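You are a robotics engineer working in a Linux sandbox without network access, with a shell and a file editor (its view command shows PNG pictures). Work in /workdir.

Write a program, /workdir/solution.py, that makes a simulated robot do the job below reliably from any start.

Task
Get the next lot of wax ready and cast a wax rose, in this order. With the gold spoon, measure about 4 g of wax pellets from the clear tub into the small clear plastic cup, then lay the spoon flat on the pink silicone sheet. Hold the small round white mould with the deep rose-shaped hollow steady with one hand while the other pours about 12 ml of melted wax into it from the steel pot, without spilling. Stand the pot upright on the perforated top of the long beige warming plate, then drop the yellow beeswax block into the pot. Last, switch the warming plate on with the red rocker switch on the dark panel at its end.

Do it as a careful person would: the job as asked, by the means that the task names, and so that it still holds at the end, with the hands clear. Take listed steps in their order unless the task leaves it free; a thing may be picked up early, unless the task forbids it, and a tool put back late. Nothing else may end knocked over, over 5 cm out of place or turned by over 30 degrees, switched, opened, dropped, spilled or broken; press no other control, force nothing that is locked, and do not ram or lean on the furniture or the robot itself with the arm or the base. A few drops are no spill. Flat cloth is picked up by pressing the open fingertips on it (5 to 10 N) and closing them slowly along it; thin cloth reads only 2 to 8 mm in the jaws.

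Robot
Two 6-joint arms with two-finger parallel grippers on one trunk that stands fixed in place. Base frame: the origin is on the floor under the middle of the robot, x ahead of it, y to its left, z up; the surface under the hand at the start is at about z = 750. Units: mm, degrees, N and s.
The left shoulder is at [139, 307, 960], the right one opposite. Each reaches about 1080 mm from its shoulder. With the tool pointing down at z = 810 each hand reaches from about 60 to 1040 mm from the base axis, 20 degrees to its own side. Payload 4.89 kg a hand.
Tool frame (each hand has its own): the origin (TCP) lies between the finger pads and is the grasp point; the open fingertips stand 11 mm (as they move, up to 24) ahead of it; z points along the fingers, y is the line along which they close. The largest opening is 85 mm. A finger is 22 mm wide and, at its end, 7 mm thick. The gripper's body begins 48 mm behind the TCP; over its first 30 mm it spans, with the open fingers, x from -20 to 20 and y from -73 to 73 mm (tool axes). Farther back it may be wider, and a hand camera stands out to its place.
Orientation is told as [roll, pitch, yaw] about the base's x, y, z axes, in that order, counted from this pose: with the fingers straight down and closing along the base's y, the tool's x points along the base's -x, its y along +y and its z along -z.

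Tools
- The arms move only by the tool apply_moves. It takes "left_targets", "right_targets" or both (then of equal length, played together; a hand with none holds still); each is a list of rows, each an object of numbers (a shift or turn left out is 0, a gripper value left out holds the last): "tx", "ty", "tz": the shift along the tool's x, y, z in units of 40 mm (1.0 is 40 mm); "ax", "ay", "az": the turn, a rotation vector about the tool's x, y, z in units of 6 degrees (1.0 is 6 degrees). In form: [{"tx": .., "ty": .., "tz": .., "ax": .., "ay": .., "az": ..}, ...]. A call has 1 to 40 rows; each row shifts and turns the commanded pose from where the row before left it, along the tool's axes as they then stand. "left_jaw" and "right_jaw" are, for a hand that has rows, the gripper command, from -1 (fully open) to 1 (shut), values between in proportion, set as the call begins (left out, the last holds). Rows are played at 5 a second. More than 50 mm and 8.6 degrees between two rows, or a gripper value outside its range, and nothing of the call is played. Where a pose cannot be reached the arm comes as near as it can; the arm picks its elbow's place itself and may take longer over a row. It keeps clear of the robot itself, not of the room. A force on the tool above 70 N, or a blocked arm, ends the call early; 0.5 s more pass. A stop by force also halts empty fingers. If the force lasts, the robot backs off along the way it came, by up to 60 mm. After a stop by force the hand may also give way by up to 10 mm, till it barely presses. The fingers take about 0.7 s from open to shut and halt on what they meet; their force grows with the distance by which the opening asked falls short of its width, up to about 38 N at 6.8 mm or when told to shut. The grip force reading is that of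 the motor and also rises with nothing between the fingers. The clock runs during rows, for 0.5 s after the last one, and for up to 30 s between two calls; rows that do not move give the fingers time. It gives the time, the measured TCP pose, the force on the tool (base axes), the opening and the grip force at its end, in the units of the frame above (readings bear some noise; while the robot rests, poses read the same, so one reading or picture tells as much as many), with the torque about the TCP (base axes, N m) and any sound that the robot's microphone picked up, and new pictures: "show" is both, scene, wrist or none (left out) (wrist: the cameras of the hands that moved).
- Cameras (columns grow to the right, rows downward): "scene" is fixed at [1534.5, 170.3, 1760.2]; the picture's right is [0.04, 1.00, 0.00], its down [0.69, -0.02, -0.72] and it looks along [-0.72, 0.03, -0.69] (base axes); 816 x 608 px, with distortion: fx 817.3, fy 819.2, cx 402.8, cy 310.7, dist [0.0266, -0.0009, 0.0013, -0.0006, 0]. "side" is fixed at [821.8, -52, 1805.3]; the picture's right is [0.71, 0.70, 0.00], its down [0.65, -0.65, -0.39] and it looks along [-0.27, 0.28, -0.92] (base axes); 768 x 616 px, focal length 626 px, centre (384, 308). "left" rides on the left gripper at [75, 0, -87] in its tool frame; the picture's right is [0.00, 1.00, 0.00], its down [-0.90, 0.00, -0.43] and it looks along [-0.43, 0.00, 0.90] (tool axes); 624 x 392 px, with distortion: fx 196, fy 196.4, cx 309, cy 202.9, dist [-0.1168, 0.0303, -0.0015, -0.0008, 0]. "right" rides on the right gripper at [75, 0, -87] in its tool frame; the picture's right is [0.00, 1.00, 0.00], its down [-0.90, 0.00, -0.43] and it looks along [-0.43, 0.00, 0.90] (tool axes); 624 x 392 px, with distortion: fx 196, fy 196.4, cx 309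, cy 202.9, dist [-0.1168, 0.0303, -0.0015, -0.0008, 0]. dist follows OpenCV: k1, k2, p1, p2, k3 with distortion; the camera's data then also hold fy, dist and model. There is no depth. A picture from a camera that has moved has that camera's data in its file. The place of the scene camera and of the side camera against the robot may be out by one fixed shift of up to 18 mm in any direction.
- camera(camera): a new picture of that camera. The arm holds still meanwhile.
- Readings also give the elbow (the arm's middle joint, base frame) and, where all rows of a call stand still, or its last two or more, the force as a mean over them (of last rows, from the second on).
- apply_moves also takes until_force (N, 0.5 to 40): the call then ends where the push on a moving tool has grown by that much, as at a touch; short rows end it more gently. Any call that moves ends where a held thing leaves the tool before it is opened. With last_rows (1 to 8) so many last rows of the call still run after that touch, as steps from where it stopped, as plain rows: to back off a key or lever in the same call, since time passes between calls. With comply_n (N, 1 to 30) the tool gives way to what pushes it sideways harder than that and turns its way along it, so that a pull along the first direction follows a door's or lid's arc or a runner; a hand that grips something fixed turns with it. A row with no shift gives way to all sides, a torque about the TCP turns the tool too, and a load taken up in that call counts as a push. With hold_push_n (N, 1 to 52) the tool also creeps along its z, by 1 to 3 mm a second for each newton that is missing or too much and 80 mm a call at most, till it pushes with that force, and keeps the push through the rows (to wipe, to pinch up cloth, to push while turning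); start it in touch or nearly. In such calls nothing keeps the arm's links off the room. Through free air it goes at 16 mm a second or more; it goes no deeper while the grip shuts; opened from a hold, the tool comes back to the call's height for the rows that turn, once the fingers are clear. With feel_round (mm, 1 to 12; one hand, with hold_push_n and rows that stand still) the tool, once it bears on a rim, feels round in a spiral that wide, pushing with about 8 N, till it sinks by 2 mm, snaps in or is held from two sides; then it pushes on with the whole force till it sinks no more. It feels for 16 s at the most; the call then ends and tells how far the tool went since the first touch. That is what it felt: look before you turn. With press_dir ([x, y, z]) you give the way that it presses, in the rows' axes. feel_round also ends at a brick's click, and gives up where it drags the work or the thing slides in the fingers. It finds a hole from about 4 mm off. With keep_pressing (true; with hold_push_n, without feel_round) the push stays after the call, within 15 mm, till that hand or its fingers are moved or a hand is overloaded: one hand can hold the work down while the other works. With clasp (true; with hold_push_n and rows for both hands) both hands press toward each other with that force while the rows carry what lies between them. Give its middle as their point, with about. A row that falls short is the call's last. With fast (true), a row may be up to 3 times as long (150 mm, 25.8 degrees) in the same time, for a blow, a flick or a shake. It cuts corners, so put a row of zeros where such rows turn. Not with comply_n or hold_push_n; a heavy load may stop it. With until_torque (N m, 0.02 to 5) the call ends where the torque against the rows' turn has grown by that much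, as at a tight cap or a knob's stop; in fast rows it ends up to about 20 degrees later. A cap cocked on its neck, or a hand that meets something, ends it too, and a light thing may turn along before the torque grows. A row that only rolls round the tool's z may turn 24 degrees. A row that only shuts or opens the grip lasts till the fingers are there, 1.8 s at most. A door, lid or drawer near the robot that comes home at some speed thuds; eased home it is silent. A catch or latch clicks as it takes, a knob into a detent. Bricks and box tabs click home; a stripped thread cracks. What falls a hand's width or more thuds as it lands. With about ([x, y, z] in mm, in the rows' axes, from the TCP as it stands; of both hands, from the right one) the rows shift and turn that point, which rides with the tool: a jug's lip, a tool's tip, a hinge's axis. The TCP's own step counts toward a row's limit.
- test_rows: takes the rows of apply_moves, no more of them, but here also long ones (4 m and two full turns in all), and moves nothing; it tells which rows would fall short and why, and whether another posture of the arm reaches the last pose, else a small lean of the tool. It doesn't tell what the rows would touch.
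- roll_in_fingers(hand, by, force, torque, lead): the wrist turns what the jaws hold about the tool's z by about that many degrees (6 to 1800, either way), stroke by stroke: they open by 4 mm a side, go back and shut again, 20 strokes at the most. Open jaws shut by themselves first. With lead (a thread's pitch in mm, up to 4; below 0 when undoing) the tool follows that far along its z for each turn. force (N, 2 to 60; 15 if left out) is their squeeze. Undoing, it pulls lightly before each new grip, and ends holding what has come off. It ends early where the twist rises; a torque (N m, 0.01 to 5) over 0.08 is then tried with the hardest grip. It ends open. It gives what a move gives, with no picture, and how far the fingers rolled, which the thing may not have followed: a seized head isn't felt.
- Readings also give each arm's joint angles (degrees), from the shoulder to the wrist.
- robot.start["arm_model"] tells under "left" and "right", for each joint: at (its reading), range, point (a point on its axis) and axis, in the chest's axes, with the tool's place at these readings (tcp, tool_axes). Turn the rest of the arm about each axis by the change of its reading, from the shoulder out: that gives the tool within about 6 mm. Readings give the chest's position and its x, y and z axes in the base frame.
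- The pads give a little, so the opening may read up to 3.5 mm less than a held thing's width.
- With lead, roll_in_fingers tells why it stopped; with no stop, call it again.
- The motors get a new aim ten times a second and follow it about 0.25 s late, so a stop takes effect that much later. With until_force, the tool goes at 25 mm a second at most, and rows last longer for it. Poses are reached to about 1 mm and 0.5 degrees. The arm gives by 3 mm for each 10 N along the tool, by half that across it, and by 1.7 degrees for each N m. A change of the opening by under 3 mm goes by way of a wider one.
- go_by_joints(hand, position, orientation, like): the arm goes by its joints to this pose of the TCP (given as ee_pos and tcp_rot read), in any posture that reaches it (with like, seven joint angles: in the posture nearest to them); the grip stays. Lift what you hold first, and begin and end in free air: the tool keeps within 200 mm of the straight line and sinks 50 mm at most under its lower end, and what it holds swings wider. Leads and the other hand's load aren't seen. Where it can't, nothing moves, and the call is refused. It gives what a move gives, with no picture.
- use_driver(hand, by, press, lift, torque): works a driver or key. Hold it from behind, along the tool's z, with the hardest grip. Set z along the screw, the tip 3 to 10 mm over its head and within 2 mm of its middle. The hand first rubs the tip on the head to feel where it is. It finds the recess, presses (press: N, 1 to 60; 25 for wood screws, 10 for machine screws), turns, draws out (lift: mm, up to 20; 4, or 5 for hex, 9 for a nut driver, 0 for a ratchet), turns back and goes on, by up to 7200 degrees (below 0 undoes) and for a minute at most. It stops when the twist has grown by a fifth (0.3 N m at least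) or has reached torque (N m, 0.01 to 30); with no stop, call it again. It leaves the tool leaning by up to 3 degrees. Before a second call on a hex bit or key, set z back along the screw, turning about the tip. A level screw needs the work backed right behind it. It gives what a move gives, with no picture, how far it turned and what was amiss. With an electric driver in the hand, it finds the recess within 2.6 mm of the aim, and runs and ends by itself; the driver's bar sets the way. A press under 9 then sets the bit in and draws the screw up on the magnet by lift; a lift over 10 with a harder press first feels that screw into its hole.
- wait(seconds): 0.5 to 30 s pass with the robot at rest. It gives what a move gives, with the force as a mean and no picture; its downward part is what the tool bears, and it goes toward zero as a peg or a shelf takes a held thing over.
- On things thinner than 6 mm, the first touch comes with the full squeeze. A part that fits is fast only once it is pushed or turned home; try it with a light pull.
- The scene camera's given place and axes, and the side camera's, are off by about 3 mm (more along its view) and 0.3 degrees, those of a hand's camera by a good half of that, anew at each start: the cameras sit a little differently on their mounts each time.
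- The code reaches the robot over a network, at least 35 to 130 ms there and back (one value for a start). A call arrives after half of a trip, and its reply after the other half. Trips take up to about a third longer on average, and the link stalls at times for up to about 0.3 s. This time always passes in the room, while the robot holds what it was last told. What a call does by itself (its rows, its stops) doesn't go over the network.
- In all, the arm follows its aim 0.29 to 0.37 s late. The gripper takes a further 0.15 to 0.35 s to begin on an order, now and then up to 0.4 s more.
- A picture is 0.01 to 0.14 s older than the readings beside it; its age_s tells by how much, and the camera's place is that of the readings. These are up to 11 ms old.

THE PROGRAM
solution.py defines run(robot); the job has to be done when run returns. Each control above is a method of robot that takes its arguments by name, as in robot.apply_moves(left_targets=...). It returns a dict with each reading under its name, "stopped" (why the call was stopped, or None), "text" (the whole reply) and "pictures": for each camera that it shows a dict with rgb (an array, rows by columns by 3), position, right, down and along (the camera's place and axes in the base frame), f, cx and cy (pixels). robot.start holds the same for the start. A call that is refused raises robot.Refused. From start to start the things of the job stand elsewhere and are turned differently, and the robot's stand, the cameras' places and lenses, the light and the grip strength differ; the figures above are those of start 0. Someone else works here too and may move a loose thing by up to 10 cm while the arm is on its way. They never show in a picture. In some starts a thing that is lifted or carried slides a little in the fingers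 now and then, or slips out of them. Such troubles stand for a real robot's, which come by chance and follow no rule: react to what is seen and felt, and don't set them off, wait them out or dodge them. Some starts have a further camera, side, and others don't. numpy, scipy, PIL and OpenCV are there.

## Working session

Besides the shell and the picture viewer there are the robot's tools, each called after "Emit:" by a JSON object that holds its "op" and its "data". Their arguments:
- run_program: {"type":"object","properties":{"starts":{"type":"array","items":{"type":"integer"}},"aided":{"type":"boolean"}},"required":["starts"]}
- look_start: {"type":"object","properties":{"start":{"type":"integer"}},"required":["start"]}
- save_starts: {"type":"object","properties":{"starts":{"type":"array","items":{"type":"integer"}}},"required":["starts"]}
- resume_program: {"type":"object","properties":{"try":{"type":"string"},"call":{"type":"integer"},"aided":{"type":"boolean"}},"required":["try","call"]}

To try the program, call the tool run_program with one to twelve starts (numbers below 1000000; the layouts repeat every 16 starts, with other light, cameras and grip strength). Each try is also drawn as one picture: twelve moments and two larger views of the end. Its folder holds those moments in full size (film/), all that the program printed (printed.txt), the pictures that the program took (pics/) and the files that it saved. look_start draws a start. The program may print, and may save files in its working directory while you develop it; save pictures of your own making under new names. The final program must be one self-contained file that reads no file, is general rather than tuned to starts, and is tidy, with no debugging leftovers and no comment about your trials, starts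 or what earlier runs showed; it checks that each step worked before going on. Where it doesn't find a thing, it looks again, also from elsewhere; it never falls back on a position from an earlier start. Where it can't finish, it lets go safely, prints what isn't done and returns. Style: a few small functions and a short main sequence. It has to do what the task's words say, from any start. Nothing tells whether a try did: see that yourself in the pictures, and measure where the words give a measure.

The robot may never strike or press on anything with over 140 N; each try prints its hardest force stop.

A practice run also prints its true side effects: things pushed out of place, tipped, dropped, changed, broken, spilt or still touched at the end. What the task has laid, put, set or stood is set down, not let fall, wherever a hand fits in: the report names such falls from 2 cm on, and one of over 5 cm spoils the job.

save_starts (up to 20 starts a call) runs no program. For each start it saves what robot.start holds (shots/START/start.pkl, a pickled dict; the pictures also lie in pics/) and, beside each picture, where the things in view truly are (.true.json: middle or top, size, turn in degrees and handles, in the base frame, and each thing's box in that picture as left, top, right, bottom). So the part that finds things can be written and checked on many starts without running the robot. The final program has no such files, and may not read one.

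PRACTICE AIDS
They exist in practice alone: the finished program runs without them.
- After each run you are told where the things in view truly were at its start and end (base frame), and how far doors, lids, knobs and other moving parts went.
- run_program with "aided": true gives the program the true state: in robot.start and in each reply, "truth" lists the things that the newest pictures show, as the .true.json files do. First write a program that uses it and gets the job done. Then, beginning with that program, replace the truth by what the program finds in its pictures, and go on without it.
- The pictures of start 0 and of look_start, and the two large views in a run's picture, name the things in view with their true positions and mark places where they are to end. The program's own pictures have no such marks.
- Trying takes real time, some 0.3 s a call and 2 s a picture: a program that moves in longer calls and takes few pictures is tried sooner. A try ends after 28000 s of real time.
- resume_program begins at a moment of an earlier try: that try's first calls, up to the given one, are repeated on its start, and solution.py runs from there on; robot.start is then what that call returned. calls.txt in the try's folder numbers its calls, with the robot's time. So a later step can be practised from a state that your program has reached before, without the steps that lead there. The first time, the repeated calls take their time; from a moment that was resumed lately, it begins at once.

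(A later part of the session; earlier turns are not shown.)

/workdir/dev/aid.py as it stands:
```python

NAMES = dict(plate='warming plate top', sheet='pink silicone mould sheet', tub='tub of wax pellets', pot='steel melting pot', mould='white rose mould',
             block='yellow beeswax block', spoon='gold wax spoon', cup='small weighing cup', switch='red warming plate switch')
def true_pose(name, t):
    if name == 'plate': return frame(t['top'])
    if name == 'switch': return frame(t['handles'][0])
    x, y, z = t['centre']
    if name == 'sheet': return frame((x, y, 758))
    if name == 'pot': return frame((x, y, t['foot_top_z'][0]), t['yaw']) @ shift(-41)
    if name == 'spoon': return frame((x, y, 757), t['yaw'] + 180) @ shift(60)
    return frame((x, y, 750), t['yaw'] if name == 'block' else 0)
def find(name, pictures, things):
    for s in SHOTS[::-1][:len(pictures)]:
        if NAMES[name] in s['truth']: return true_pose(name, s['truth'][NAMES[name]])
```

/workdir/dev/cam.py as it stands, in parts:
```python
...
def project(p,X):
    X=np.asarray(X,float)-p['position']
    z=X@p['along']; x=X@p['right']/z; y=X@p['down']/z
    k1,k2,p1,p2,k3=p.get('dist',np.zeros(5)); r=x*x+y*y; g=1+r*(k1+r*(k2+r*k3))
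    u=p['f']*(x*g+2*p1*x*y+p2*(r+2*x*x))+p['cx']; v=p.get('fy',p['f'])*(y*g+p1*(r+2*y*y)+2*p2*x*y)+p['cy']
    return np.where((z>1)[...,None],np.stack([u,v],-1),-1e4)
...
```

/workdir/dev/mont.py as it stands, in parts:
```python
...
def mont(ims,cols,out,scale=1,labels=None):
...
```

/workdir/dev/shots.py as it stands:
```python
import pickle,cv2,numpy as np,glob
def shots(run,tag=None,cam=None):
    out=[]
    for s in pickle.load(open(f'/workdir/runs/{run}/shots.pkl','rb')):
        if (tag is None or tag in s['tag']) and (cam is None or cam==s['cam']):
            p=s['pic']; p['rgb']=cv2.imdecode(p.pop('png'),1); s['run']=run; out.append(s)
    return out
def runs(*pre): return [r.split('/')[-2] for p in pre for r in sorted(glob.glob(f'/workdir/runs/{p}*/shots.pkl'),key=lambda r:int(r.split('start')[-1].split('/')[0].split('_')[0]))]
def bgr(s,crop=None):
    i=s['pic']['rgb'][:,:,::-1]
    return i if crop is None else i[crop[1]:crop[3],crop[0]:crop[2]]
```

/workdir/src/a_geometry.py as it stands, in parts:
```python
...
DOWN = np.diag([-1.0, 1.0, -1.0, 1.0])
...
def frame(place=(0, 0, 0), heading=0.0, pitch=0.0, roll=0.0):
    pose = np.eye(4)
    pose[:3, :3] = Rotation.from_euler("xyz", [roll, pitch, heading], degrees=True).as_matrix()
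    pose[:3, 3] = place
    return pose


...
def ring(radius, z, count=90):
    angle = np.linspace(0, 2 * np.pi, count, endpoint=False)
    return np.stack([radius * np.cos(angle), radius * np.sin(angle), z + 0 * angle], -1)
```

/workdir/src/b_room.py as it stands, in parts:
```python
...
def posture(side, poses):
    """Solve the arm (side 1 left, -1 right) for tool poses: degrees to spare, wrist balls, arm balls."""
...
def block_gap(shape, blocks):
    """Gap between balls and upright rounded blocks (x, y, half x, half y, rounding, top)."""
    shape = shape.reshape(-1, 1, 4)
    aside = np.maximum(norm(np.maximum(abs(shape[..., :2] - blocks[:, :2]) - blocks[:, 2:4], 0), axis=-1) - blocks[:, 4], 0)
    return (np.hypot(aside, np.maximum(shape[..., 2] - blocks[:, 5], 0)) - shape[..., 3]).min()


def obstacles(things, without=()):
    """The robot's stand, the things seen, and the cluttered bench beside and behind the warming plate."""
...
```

View /tmp/m.png

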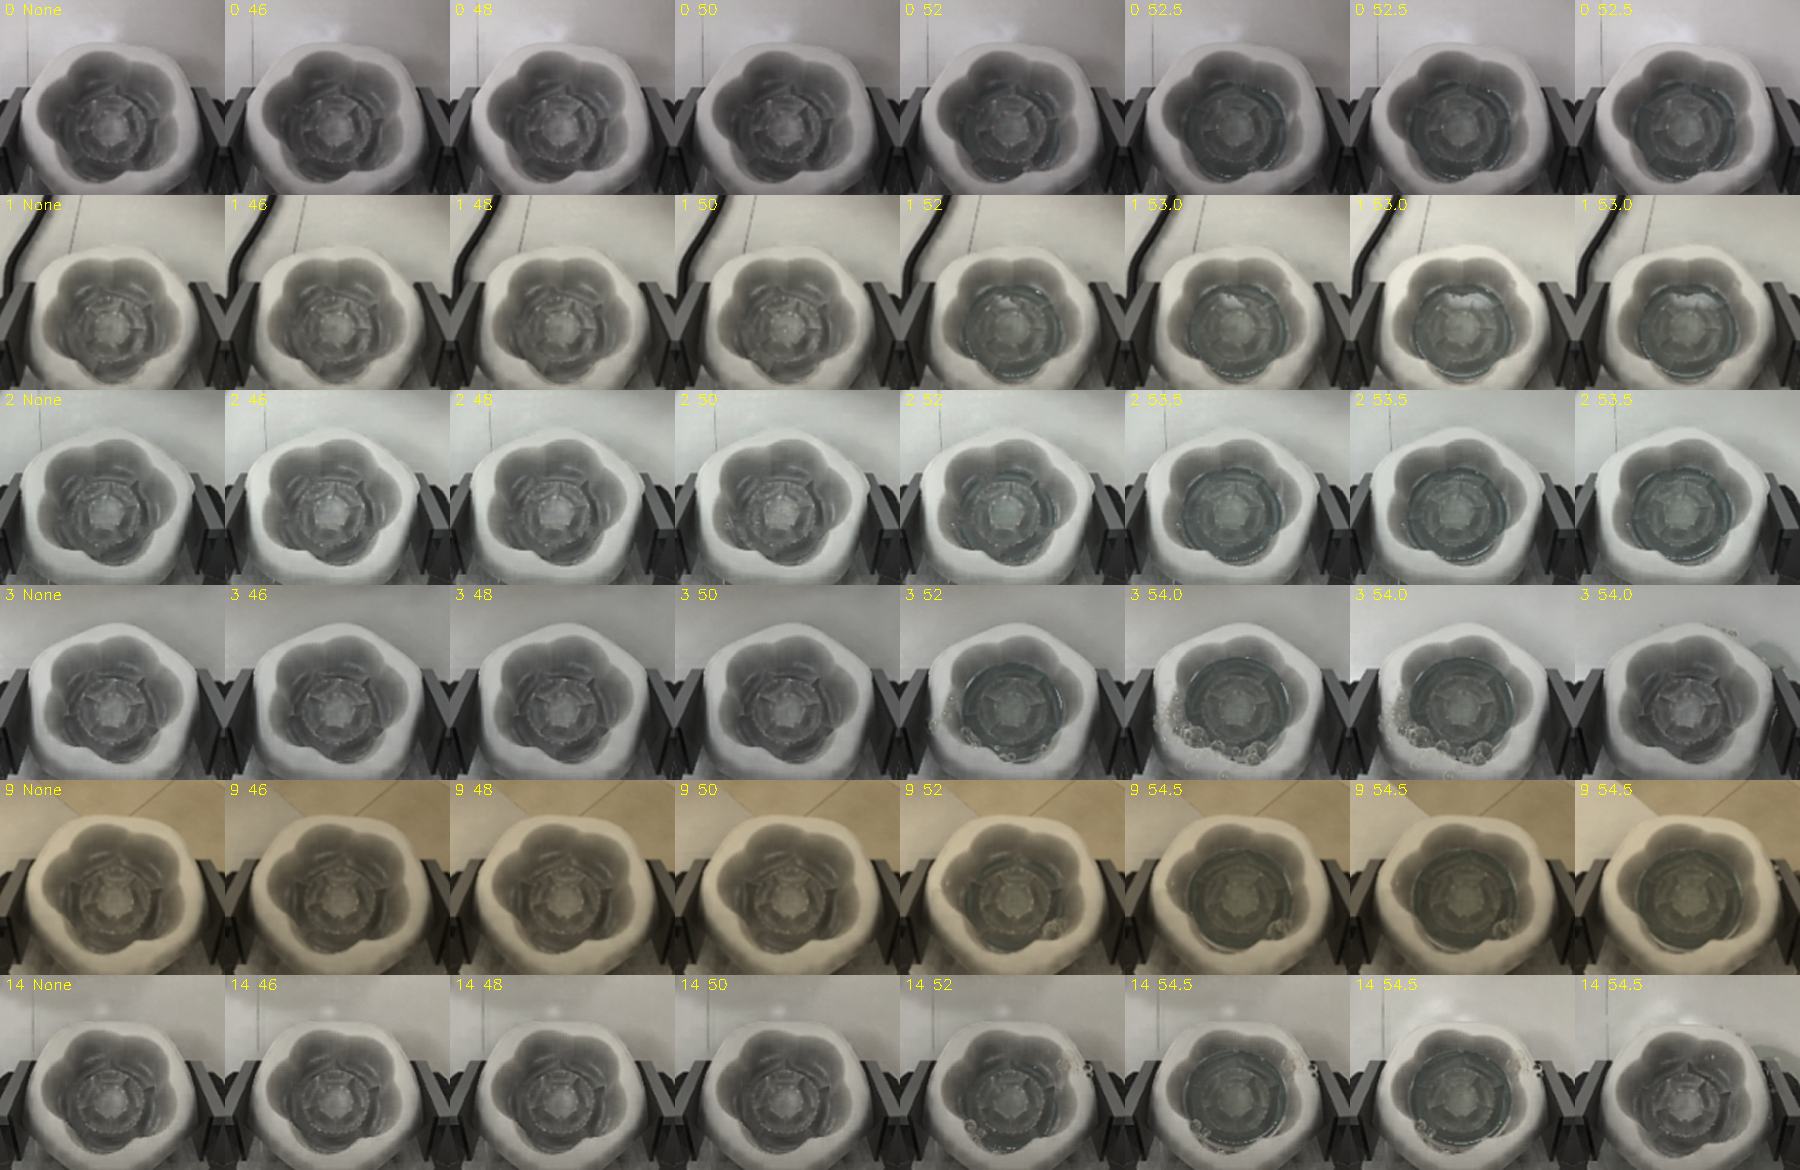

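```bash
cd /workdir; for s in 0 3 9; do echo == $s; grep -E "take_pot/pick|hold_mould|fill_mould l" runs/010_start$s/log.txt | cut -c1-250 | sed 's/cast_rose.//'; done; grep -h "\['" runs/010_start*/log.txt | grep -v "was asked" | cut -c1-60,130-400 | head -30
```

```text
== 0
100 256.8 take_pot/pick_up/approach/travel r 18 [500.1, -157.5, 860.2] [0.0, 29.9, -89.9] F [-0.3, 0.5, 0.4] w 52.4 0.0 
101 257.7 take_pot/pick_up/approach/locate/look r 1 [500.1, -157.4, 860.2] [0.1, 30.0, -89.8] F [-0.5, 0.1, 0.2] w 52.4 0.1 
102 259.1 take_pot/pick_up r 4 [501.0, -134.0, 822.0] [0.0, 30.0, -89.8] F [-0.5, 0.4, 0.7] w 52.0 0.0 
103 260.8 take_pot/pick_up r 3 [500.0, -122.4, 799.1] [0.0, 30.0, -89.8] F [-0.2, 0.7, -0.1] w 52.0 0.1 
104 263.3 take_pot/pick_up r 6 [500.1, -122.5, 799.0] [0.0, 30.0, -89.9] F [-1.2, -0.5, 0.8] w 36.1 37.9 
105 264.9 take_pot/pick_up r 5 [500.0, -122.2, 843.8] [0.0, 29.7, -89.8] F [-0.8, 0.3, -1.7] w 36.1 37.8 
108 269.9 hold_mould/travel r 10 [522.6, -174.5, 843.0] [0.2, 33.4, -69.7] F [-0.8, -0.5, -2.2] w 36.1 37.6 
109 275.9 hold_mould/travel l 21 [631.6, -1.2, 849.9] [-0.1, 62.0, 79.8] F [0.1, 0.2, 0.5] w 84.7 0.0 
110 276.7 hold_mould/locate/look l 1 [631.5, -1.3, 849.9] [-0.1, 61.9, 79.8] F [-0.4, 0.5, 0.7] w 84.7 0.0 
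111 278.2 hold_mould l 4 [630.4, -9.1, 802.8] [-0.1, 61.9, 79.8] F [0.0, 0.4, -0.1] w 84.7 0.1 
112 281.1 hold_mould l 6 [622.5, -57.8, 774.4] [-0.1, 61.9, 79.8] F [0.4, -0.4, 0.5] w 84.7 0.1 
113 283.8 hold_mould l 7 [622.7, -57.7, 774.6] [-0.2, 61.9, 79.7] F [0.1, 0.5, 2.2] w 64.7 22.1 
147 384.2 fill_mould l 8 [622.1, -57.7, 884.7] [-0.2, 61.9, 79.7] F [-0.6, 0.5, -1.1] w 64.7 22.9 
148 392.8 fill_mould l 40 [621.8, -57.3, 883.8] [-17.9, -60.4, -79.6] F [-0.6, 0.1, -1.4] w 64.7 22.0 
149 395.3 fill_mould l 9 [621.8, -57.3, 883.8] [-17.9, -60.4, -79.6] F [0.3, 0.4, -1.3] w 64.7 22.0 
150 400.5 fill_mould l 23 [622.7, -57.2, 884.3] [-0.7, 62.0, 79.1] F [-0.2, -0.3, -1.7] w 64.7 22.9 
151 403.6 fill_mould l 11 [622.3, -56.0, 775.0] [0.3, 61.7, 79.9] F [0.0, 0.2, -0.9] w 64.7 22.1 
== 3
100 261.9 take_pot/pick_up/approach/travel r 19 [544.2, -116.2, 859.4] [0.1, 30.0, -96.1] F [0.4, 0.2, -0.1] w 52.1 0.2 
101 262.9 take_pot/pick_up/approach/locate/look r 1 [544.3, -116.4, 859.5] [0.2, 30.0, -96.0] F [-0.9, 0.6, -0.1] w 52.1 0.1 
102 264.5 take_pot/pick_up r 4 [548.2, -95.1, 821.3] [0.2, 30.0, -96.1] F [-0.5, -1.0, 1.0] w 52.1 0.1 
103 266.3 take_pot/pick_up r 3 [548.7, -83.8, 798.9] [0.2, 30.0, -96.1] F [0.3, 0.3, 0.6] w 52.1 0.0 
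104 268.8 take_pot/pick_up r 6 [548.7, -83.8, 798.7] [0.2, 30.0, -96.1] F [-1.2, 0.6, -1.0] w 36.7 42.9 
105 270.6 take_pot/pick_up r 5 [549.6, -82.9, 843.6] [0.0, 30.0, -96.2] F [-0.3, 0.1, -1.9] w 36.1 42.1 
108 281.1 hold_mould/travel r 32 [376.2, -410.8, 843.4] [0.5, 37.0, -59.1] F [-0.7, 0.1, -2.9] w 36.1 42.3 
109 287.5 hold_mould/travel l 24 [495.7, -237.2, 853.5] [-0.1, 62.3, 44.9] F [-0.3, 0.3, -0.9] w 85.2 0.1 
110 288.5 hold_mould/locate/look l 1 [495.9, -237.0, 853.6] [-0.2, 62.3, 44.8] F [0.3, -0.3, 1.1] w 85.2 0.0 
111 290.1 hold_mould l 4 [488.4, -243.6, 807.0] [-0.2, 62.3, 44.8] F [-0.4, 0.1, -0.6] w 85.2 0.1 
112 293.2 hold_mould l 6 [455.7, -278.7, 777.8] [-0.2, 62.3, 44.8] F [-0.2, -0.1, 0.0] w 85.2 0.1 
113 295.8 hold_mould l 7 [455.8, -278.8, 777.8] [0.0, 62.3, 45.0] F [0.2, -0.1, 0.5] w 65.1 25.2 
148 401.9 fill_mould l 8 [455.8, -277.1, 888.3] [-0.1, 62.3, 44.9] F [0.1, 0.0, -0.4] w 65.1 25.3 
149 410.7 fill_mould l 40 [454.7, -277.7, 887.0] [-17.6, -60.4, -114.8] F [-0.2, 0.0, -1.4] w 65.1 25.2 
150 413.3 fill_mould l 9 [454.8, -277.7, 887.0] [-17.6, -60.4, -114.8] F [0.0, 0.7, -1.0] w 65.1 25.0 
151 418.7 fill_mould l 23 [454.2, -278.5, 888.0] [-0.3, 62.2, 45.0] F [0.2, 0.0, -2.1] w 65.1 25.7 
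152 421.9 fill_mould l 12 [455.4, -279.6, 778.0] [-0.3, 62.3, 45.0] F [0.1, -0.4, 1.2] w 65.1 25.1 
== 9
100 257.9 take_pot/pick_up/approach/travel r 20 [578.2, -173.1, 861.0] [0.0, 30.1, 110.9] F [-0.5, 0.5, -0.3] w 52.0 0.1 
101 259.1 take_pot/pick_up/approach/locate/look r 1 [578.2, -173.2, 860.9] [-0.1, 30.1, 110.9] F [0.0, 0.1, -0.2] w 52.0 0.2 
102 260.6 take_pot/pick_up r 4 [585.8, -194.1, 822.2] [-0.1, 30.0, 110.9] F [-0.8, 0.6, -0.1] w 52.0 0.2 
103 262.4 take_pot/pick_up r 3 [589.5, -206.0, 799.9] [-0.1, 30.1, 110.9] F [0.2, -0.8, 0.0] w 52.0 0.1 
104 265.0 take_pot/pick_up r 6 [589.5, -206.1, 799.9] [-0.1, 30.1, 110.9] F [-1.0, -0.3, -0.3] w 36.5 22.9 
105 266.8 take_pot/pick_up r 5 [589.9, -205.0, 844.7] [0.0, 30.0, 110.9] F [0.0, 0.3, -2.2] w 35.8 22.8 
108 278.8 hold_mould/travel r 40 [378.6, -395.4, 878.5] [-0.7, 39.1, -44.0] F [0.2, -0.3, -2.5] w 35.8 22.4 
109 280.8 hold_mould/travel r 6 [330.4, -417.7, 849.2] [-0.5, 38.9, -60.5] F [-0.2, -0.9, -2.7] w 35.8 22.0 
110 287.4 hold_mould/travel l 24 [450.5, -242.3, 849.3] [0.2, 61.8, 45.1] F [-0.8, -0.2, 0.0] w 85.3 0.1 
111 288.3 hold_mould/locate/look l 1 [451.0, -242.1, 849.4] [0.1, 61.8, 45.1] F [0.2, 0.5, 1.3] w 85.3 0.0 
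112 289.9 hold_mould l 4 [446.7, -246.8, 804.1] [0.1, 61.8, 45.1] F [0.3, 0.4, -0.4] w 85.3 0.0 
113 293.0 hold_mould l 6 [411.4, -282.2, 775.3] [0.2, 61.8, 45.2] F [0.0, -0.4, -0.1] w 85.3 0.0 
114 295.8 hold_mould l 7 [411.3, -282.0, 775.4] [0.3, 61.8, 45.3] F [1.4, -1.0, -0.1] w 65.4 17.4 
149 403.1 fill_mould l 8 [409.9, -283.4, 885.2] [-0.5, 62.1, 44.5] F [-0.1, -0.2, -0.5] w 65.4 13.7 
150 411.9 fill_mould l 40 [411.8, -281.1, 885.3] [-18.3, -60.4, -113.9] F [-1.0, -0.6, -1.1] w 65.4 13.9 
151 414.6 fill_mould l 10 [411.8, -281.1, 885.3] [-18.3, -60.4, -113.9] F [-0.5, 1.1, -1.5] w 65.4 13.9 
152 420.0 fill_mould l 23 [410.4, -281.3, 885.5] [0.3, 61.9, 45.5] F [-0.5, -0.3, -0.6] w 65.4 13.4 
153 423.1 fill_mould l 12 [412.4, -280.5, 776.2] [0.2, 61.9, 45.4] F [0.7, 0.5, -1.6] w 65.4 13.5 
113 287.7 cast_rose/hold_mould l 6 [629.8, -294.4, 778.9] [-ant on something, up to 27 N']
114 290.4 cast_rose/hold_mould l 7 [629.6, -294.6, 779.3] [-ant on something, up to 23 N']
146 398.5 cast_rose/fill_mould/travel r 6 [305.5, -450.8, 84upper arm leant on something, up to 4 N']
159 444.2 stand_pot/travel r 40 [633.2, 40.3, 945.8] [0.3, 3nt on something, up to 8 N']
147 399.7 cast_rose/fill_mould/travel r 12 [259.7, -457.4, 8upper arm leant on something, up to 8 N']
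160 446.1 stand_pot/travel r 40 [644.1, -16.2, 946.8] [-0.5,eant on something, up to 8 N']
```

View /workdir/runs/010_start3/film.png

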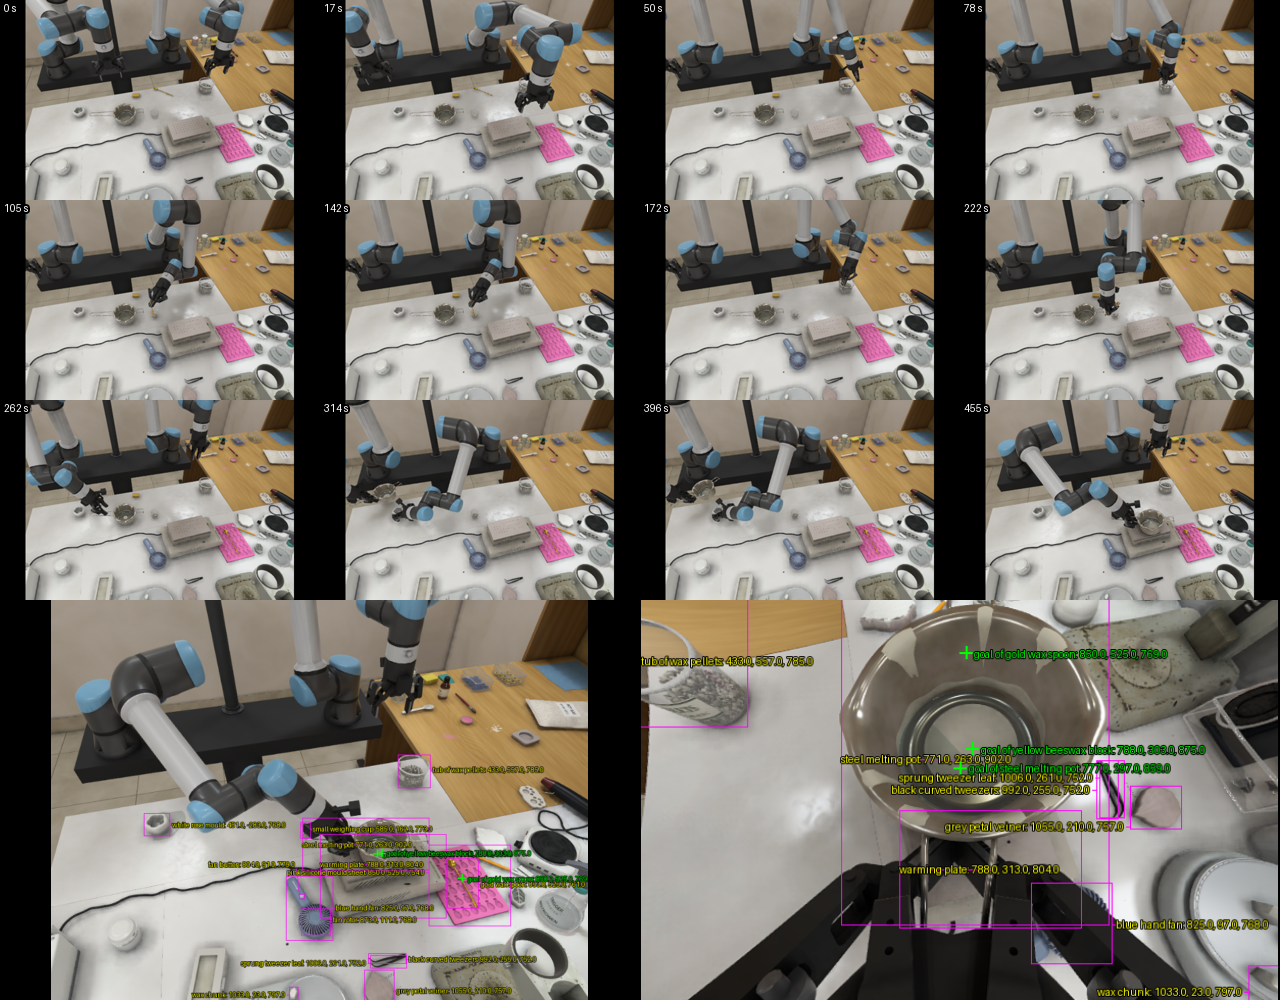

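```bash
cd /workdir; grep -h "leant" runs/010_start1/log.txt | cut -c1-250; python - <<'EOF'
import sys; sys.path.insert(0,'dev')
from shots import *; from mont import mont
I=[];L=[]
for r in ['010_start3','010_start9','010_start14']:
    S=shots(r,'check_pot_grip')
    for s in (S[0],S[1],S[-1]): I.append(bgr(s)); L.append('%s %s'%(r[9:],s['n']))
mont(I,3,'/tmp/m.png',.9,L)
EOF
```

```text
113 287.7 cast_rose/hold_mould l 6 [629.8, -294.4, 778.9] [-0.3, 62.2, 94.7] F [-0.3, -0.9, 0.6] w 84.8 0.2 ['the left forearm leant on something, up to 27 N']
114 290.4 cast_rose/hold_mould l 7 [629.6, -294.6, 779.3] [-0.4, 62.3, 94.7] F [2.2, -0.8, 7.8] w 65.2 13.4 ['the left forearm leant on something, up to 23 N']
```

View /tmp/m.png

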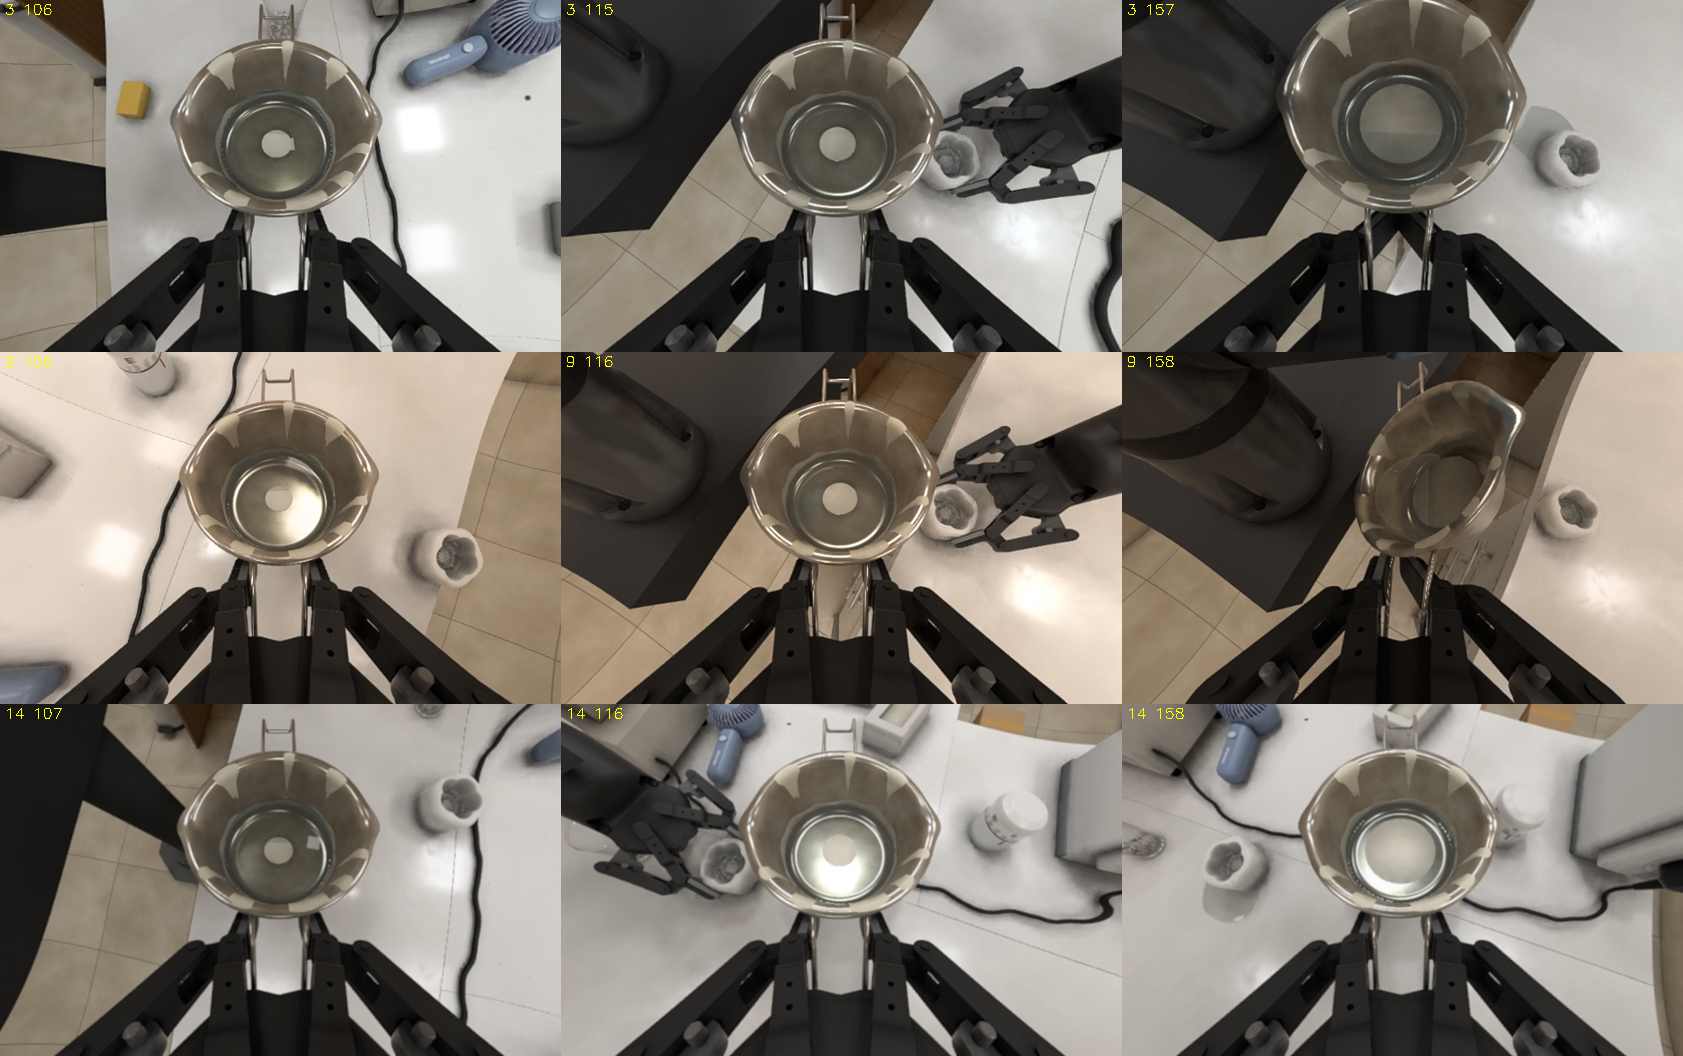

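```bash
cd /workdir; cat > dev/S.py <<'EOF'
import sys,glob; sys.path.insert(0,'/workdir/dev')
for f in sorted(glob.glob('/workdir/src/*.py')): exec(compile(open(f).read(),f,'exec'))
exec(open('/workdir/dev/aid.py').read().split('def find')[0])
from shots import *; from mont import mont
import cam
np.set_printoptions(suppress=True,precision=1,linewidth=170)
def toolof(s,h=None):
    h=h or s['cam']; r,p,y=s['reply'][h+'_tcp_rot']; return frame(s['reply'][h+'_ee_pos'],y,p,r)@DOWN
def tp(s,name):
    t=s['truth'].get(NAMES[name]); return None if t is None else true_pose(name,t)
def dots(im,p,X,col=(0,0,255),sc=1,off=(0,0)):
    for u,v in project(p,np.asarray(X,float).reshape(-1,3)):
        u=(u-off[0]+.5)*sc-.5; v=(v-off[1]+.5)*sc-.5
        if 0<=u<im.shape[1]-1 and 0<=v<im.shape[0]-1: im[int(round(v)),int(round(u))]=col
    return im
def segment(a,b,n=200): return np.linspace(a,b,n)
EOF
python - <<'EOF'
from dev.S import *
I=[]
for r,k in [('010_start3',1),('010_start3',-1),('010_start9',1),('010_start9',-1)]:
    s=shots(r,'check_pot_grip')[k]; p=s['pic']; im=cv2.resize(cv2.convertScaleAbs(bgr(s),alpha=1.6),None,fx=1.4,fy=1.4)
    dots(im,p,np.r_[segment((175,-545,800),(175,0,800),600),segment((175,-545,800),(-75,-545,800))],sc=1.4)
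    for z,rr in((800,75),(850,62),(900,62)): dots(im,p,ring(rr,z,400)+(60,-420,0),(0,255,0),1.4)
    T=toolof(s); sp,w,a=posture(-1,T[None]); print(s['reply']['right_joint angles'],s['reply']['right_elbow'],a[0,-8:-2].round(),(T@inv(s['grip']))[:3,3],s['truth'].get(NAMES['pot']))
    I.append(im)
mont(I,2,'/tmp/m.png')
EOF
sed -n '/^14[4-7] /p' runs/010_start3/log.txt | cut -c1-220
```

```text
[-36.0, 5.0, 0.0, 132.7, 103.1, 75.8, 18.9] [94.1, -436.0, 1382.3] [[ 171. -330. 1383.   58.]
 [ 165. -326. 1299.   58.]
 [ 159. -321. 1214.   58.]
 [ 153. -317. 1129.   58.]
 [ 147. -313. 1045.   58.]
 [ 141. -308.  960.   58.]] [ 337.1 -347.1  794.6] {'name': 'steel melting pot', 'centre': [359.0, -382.0, 835.0], 'size': [307.0, 148.0, 76.0], 'yaw': -59.0, 'tilt': 1, 'foot_top_z': [795.0, 875.0], 'handles': [[410.0, -468.0, 867.0]]}
[-48.6, -2.7, 0.0, 140.1, 101.4, 82.9, 9.7] [51.2, -400.3, 1386.4] [[ 150. -313. 1385.   58.]
 [ 153. -316. 1300.   58.]
 [ 155. -319. 1215.   58.]
 [ 158. -323. 1130.   58.]
 [ 161. -326. 1045.   58.]
 [ 164. -329.  960.   58.]] [ 267.  -386.1  793.5] {'name': 'steel melting pot', 'centre': [287.0, -415.0, 848.0], 'size': [307.0, 148.0, 76.0], 'yaw': -62.0, 'tilt': 9, 'foot_top_z': [787.0, 909.0], 'handles': [[336.0, -506.0, 864.0]]}
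[-41.7, -0.1, 0.0, 137.2, 99.4, 78.6, 14.7] [63.0, -411.7, 1384.9] [[ 151. -316. 1385.   58.]
 [ 151. -316. 1300.   58.]
 [ 151. -317. 1215.   58.]
 [ 151. -317. 1130.   58.]
 [ 152. -317. 1045.   58.]
 [ 152. -317.  960.   58.]] [ 292.7 -350.6  795.3] {'name': 'steel melting pot', 'centre': [314.0, -388.0, 839.0], 'size': [307.0, 148.0, 76.0], 'yaw': -60.0, 'tilt': 1, 'foot_top_z': [799.0, 878.0], 'handles': [[363.0, -474.0, 871.0]]}
[-55.8, -7.3, 0.0, 143.3, 96.8, 87.6, 4.0] [38.4, -372.7, 1383.6] [[ 144. -299. 1382.   58.]
 [ 150. -307. 1297.   58.]
 [ 156. -316. 1213.   58.]
 [ 162. -325. 1129.   58.]
 [ 168. -334. 1044.   58.]
 [ 174. -342.  960.   58.]] [ 221.9 -390.7  795.2] {'name': 'steel melting pot', 'centre': [259.0, -413.0, 841.0], 'size': [307.0, 148.0, 76.0], 'yaw': -62.0, 'tilt': 41, 'foot_top_z': [760.0, 922.0], 'handles': [[287.0, -510.0, 867.0]]}
144 395.5 cast_rose/fill_mould/pour_once r 15 [373.8, -411.0, 844.5] [0.2, 37.0, -59.8] F [-0.2, -0.1, -1.4] w 36.3 27.8 
145 396.5 cast_rose/fill_mould/look l 1 [455.8, -278.7, 777.7] [-0.1, 62.3, 44.9] F [0.8, 0.5, -0.3] w 65.1 25.5 
146 398.5 cast_rose/fill_mould/travel r 6 [305.5, -450.8, 843.1] [-0.1, 36.5, -61.3] F [4.5, -0.1, -4.3] w 36.3 27.1 ['the right upper arm leant on something, up to 4 N']
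147 399.5 cast_rose/fill_mould/look l 1 [455.8, -278.8, 777.7] [-0.1, 62.3, 44.9] F [0.1, 0.8, 0.6] w 65.1 25.3 
```

View /tmp/m.png

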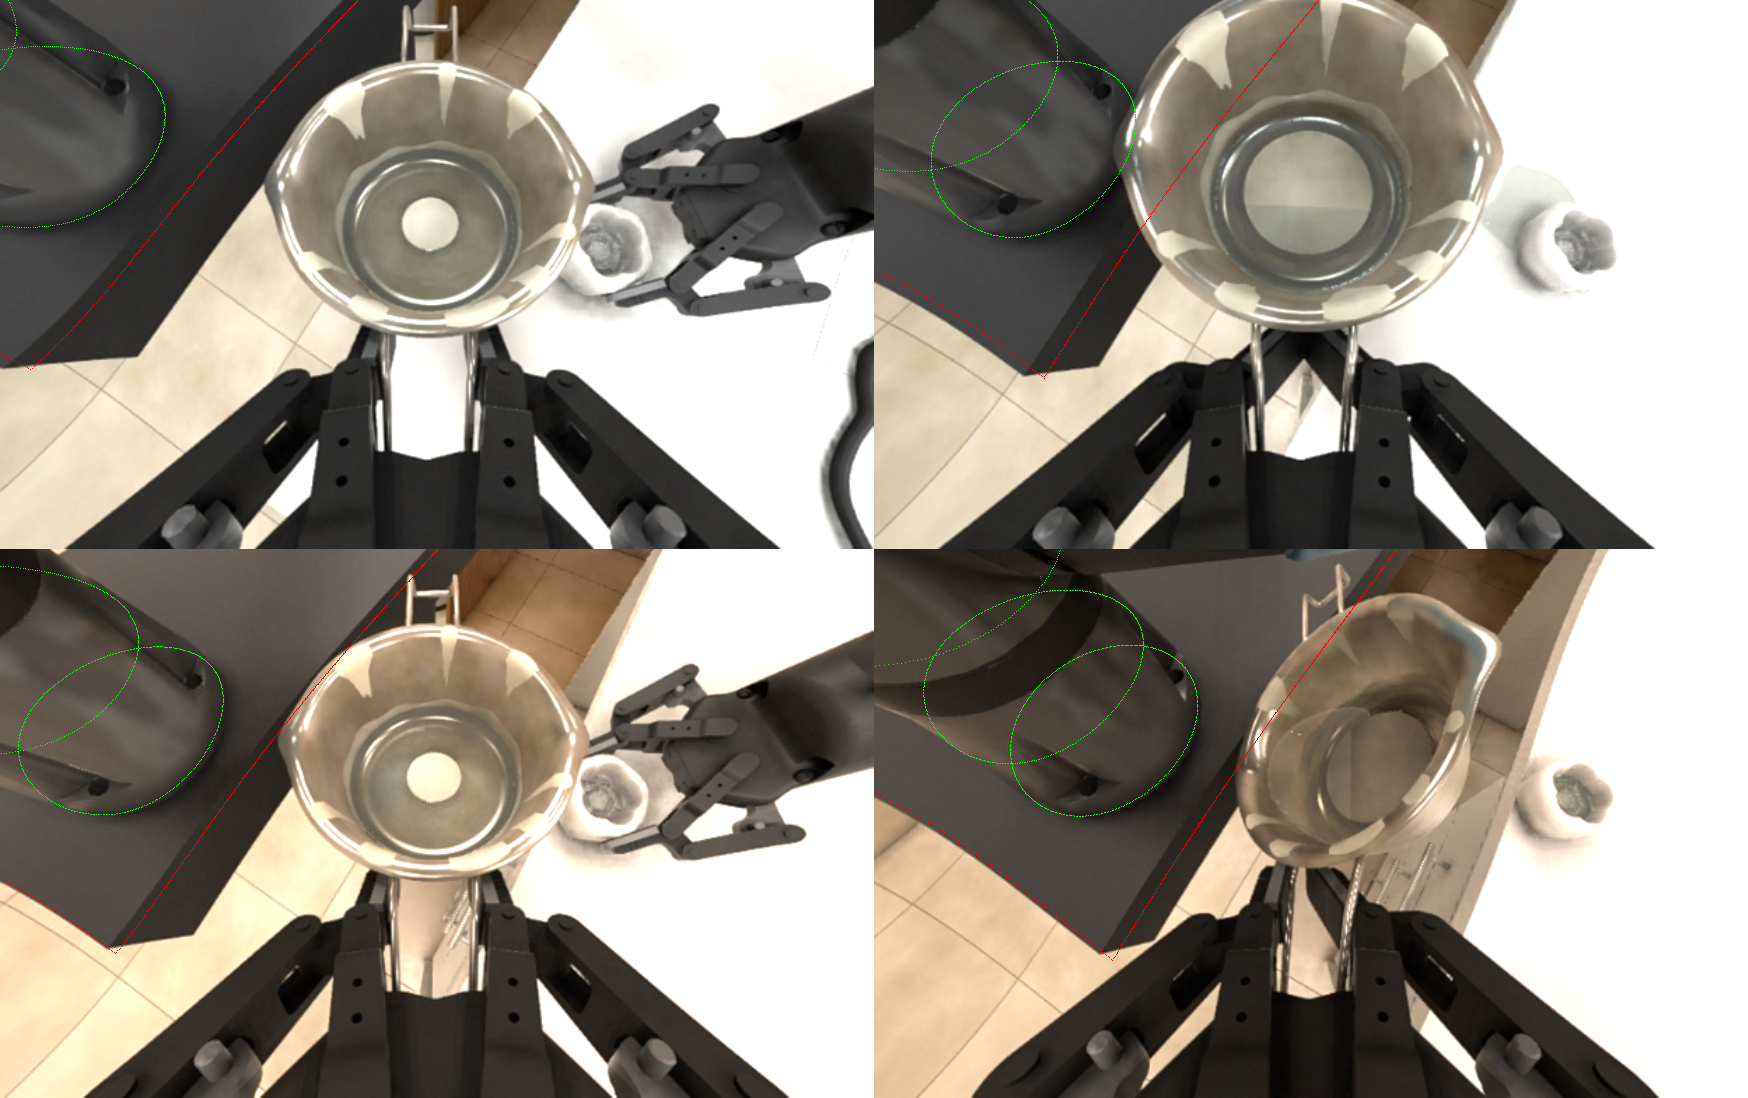

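```bash
cd /workdir; python - <<'EOF'
from dev.S import *
for r in runs('010'):
    s=shots(r,'fill_mould','left')[0]; T=toolof(s); sp,w,a=posture(1,T[None]); B=obstacles(s['things'],('mould',))
    al=np.r_[w[0],a[0]]
    print(r,s['reply']['left_joint angles'],'plate',s['things']['plate'][:2,3]); print(np.c_[al,[block_gap(x,B) for x in al]][:8].round().astype(int).tolist())
EOF
ls runs/010_start1/film; grep -E "^11[0-9] " runs/010_start1/log.txt | cut -c1-200
```

```text
010_start0 [12.3, 52.9, 0.0, 95.7, 152.7, 28.1, 94.5] plate [777. 247.]
[[660, 152, 889, 43, 30], [604, 165, 884, 43, 61], [548, 177, 880, 43, 44], [563, 174, 881, 43, 46], [578, 244, 881, 43, 83], [593, 314, 881, 43, 88], [591, 305, 881, 46, 87], [558, 312, 937, 46, 130]]
010_start1 [31.9, 70.2, 0.0, 66.9, 186.1, 45.1, 148.2] plate [777. 247.]
[[610, -81, 892, 43, 114], [578, -61, 848, 43, 123], [546, -41, 805, 43, 148], [555, -46, 816, 43, 140], [593, 15, 816, 43, 102], [631, 76, 816, 43, 43], [625, 67, 816, 46, 49], [588, 91, 864, 46, 85]]
010_start2 [22.2, 57.9, 0.0, 90.6, 170.0, 30.4, 114.3] plate [727. 247.]
[[618, 47, 888, 43, 65], [568, 67, 867, 43, 70], [519, 88, 846, 43, 101], [532, 82, 852, 43, 91], [559, 149, 852, 43, 61], [586, 216, 852, 43, 36], [583, 206, 852, 46, 36], [551, 219, 907, 46, 89]]
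010_start3 [35.0, 59.8, 0.0, 70.3, 111.8, 29.3, 69.2] plate [777. 297.]
[[607, -127, 890, 43, 116], [563, -96, 908, 43, 163], [518, -65, 926, 43, 193], [530, -73, 922, 43, 198], [571, -14, 922, 43, 153], [612, 45, 922, 43, 114], [606, 37, 922, 46, 115], [566, 66, 964, 46, 137]]
010_start9 [37.3, 57.3, 0.0, 77.5, 120.6, 28.9, 73.8] plate [826. 248.]
[[562, -130, 889, 43, 198], [518, -97, 903, 43, 210], [473, -63, 917, 43, 217], [485, -72, 913, 43, 214], [529, -14, 913, 43, 153], [572, 43, 913, 43, 102], [566, 35, 913, 46, 105], [529, 63, 959, 46, 151]]
010_start14 [12.5, 57.0, 0.0, 85.5, 147.7, 28.1, 95.9] plate [827. 247.]
[[710, 139, 890, 43, 32], [654, 151, 885, 43, 53], [598, 164, 880, 43, 64], [612, 160, 881, 43, 59], [628, 231, 881, 43, 101], [644, 301, 881, 43, 87], [641, 291, 881, 46, 86], [603, 300, 933, 46, 129]]
00_0s.png
01_26s.png
02_48s.png
03_84s.png
04_119s.png
05_147s.png
06_184s.png
07_224s.png
08_282s.png
09_359s.png
10_425s.png
11_502s.png
110 282.2 cast_rose/hold_mould/travel l 28 [621.2, -239.3, 851.5] [0.1, 62.0, 95.1] F [-1.1, -0.7, -1.1] w 84.8 0.0 
111 283.1 cast_rose/hold_mould/locate/look l 1 [621.5, -239.1, 851.6] [0.0, 62.1, 95.0] F [-0.7, 0.1, -0.4] w 84.8 0.0 
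112 284.7 cast_rose/hold_mould l 4 [621.5, -245.5, 804.4] [0.0, 62.1, 94.9] F [-0.6, 0.1, 0.1] w 84.8 0.1 
113 287.7 cast_rose/hold_mould l 6 [629.8, -294.4, 778.9] [-0.3, 62.2, 94.7] F [-0.3, -0.9, 0.6] w 84.8 0.2 ['the left forearm leant on something, up to 27 N']
114 290.4 cast_rose/hold_mould l 7 [629.6, -294.6, 779.3] [-0.4, 62.3, 94.7] F [2.2, -0.8, 7.8] w 65.2 13.4 ['the left forearm leant on something, up to 23 N']
115 291.3 cast_rose/fill_mould/look l 1 [629.5, -294.6, 779.3] [-0.4, 62.3, 94.7] F [1.4, -0.5, 6.9] w 65.2 13.5 
116 292.2 cast_rose/fill_mould/pour_once/check_pot_grip/check_pot_grip/look r 1 [599.7, -450.2, 841.2] [0.8, 37.3, -39.7] F [0.7, -0.4, -2.1] w 35.7 22.7 
117 296.2 cast_rose/fill_mould/pour_once r 16 [651.9, -390.8, 850.9] [-48.0, 26.8, -66.9] F [0.5, 0.7, -2.3] w 35.7 22.8 
118 302.3 cast_rose/fill_mould/pour_once r 27 [652.8, -389.3, 852.0] [-51.9, 25.2, -68.6] F [0.3, -0.6, -1.7] w 35.7 22.6 
119 304.1 cast_rose/fill_mould/pour_once r 5 [651.5, -390.1, 850.7] [-47.9, 26.9, -66.8] F [0.3, 0.4, -2.6] w 35.7 22.6 
```

View /workdir/runs/010_start1/film.png

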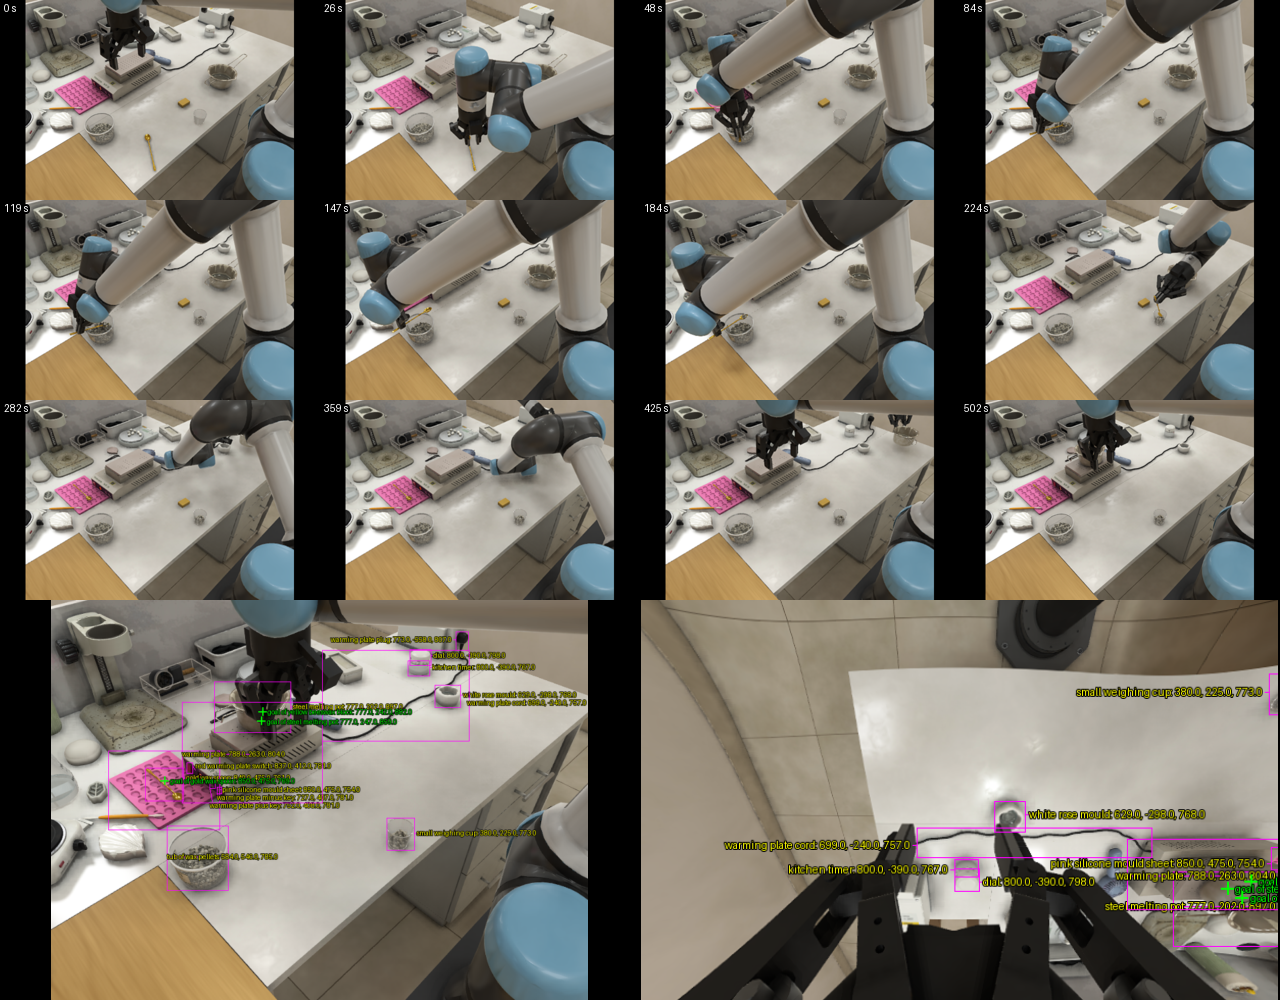

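```bash
cd /workdir; python - <<'EOF'
from dev.S import *
I=[];L=[]
c=(245,180,375,300)
for r in runs('010'):
    S=shots(r,'fill_mould','left'); lg=lambda s:np.log(cv2.GaussianBlur(bgr(s,c).astype(np.float32),(0,0),.8)+10)
    ref=lg(S[1])
    for s in S[3:6]:
        d=lg(s)-ref; d-=np.median(d,(0,1)); g=d.mean(2); ch=d[...,1]-d[...,2]*.7-d[...,0]*.3
        I+= [np.clip(128+g*600,0,255).astype(np.uint8),np.clip(100+ch*1800,0,255).astype(np.uint8)]; L+=['%s %s'%(r[9:],s['extra'].get('tilt')),'']
mont(I,6,'/tmp/m.png',2,L)
EOF
```

```text
(no output)
```

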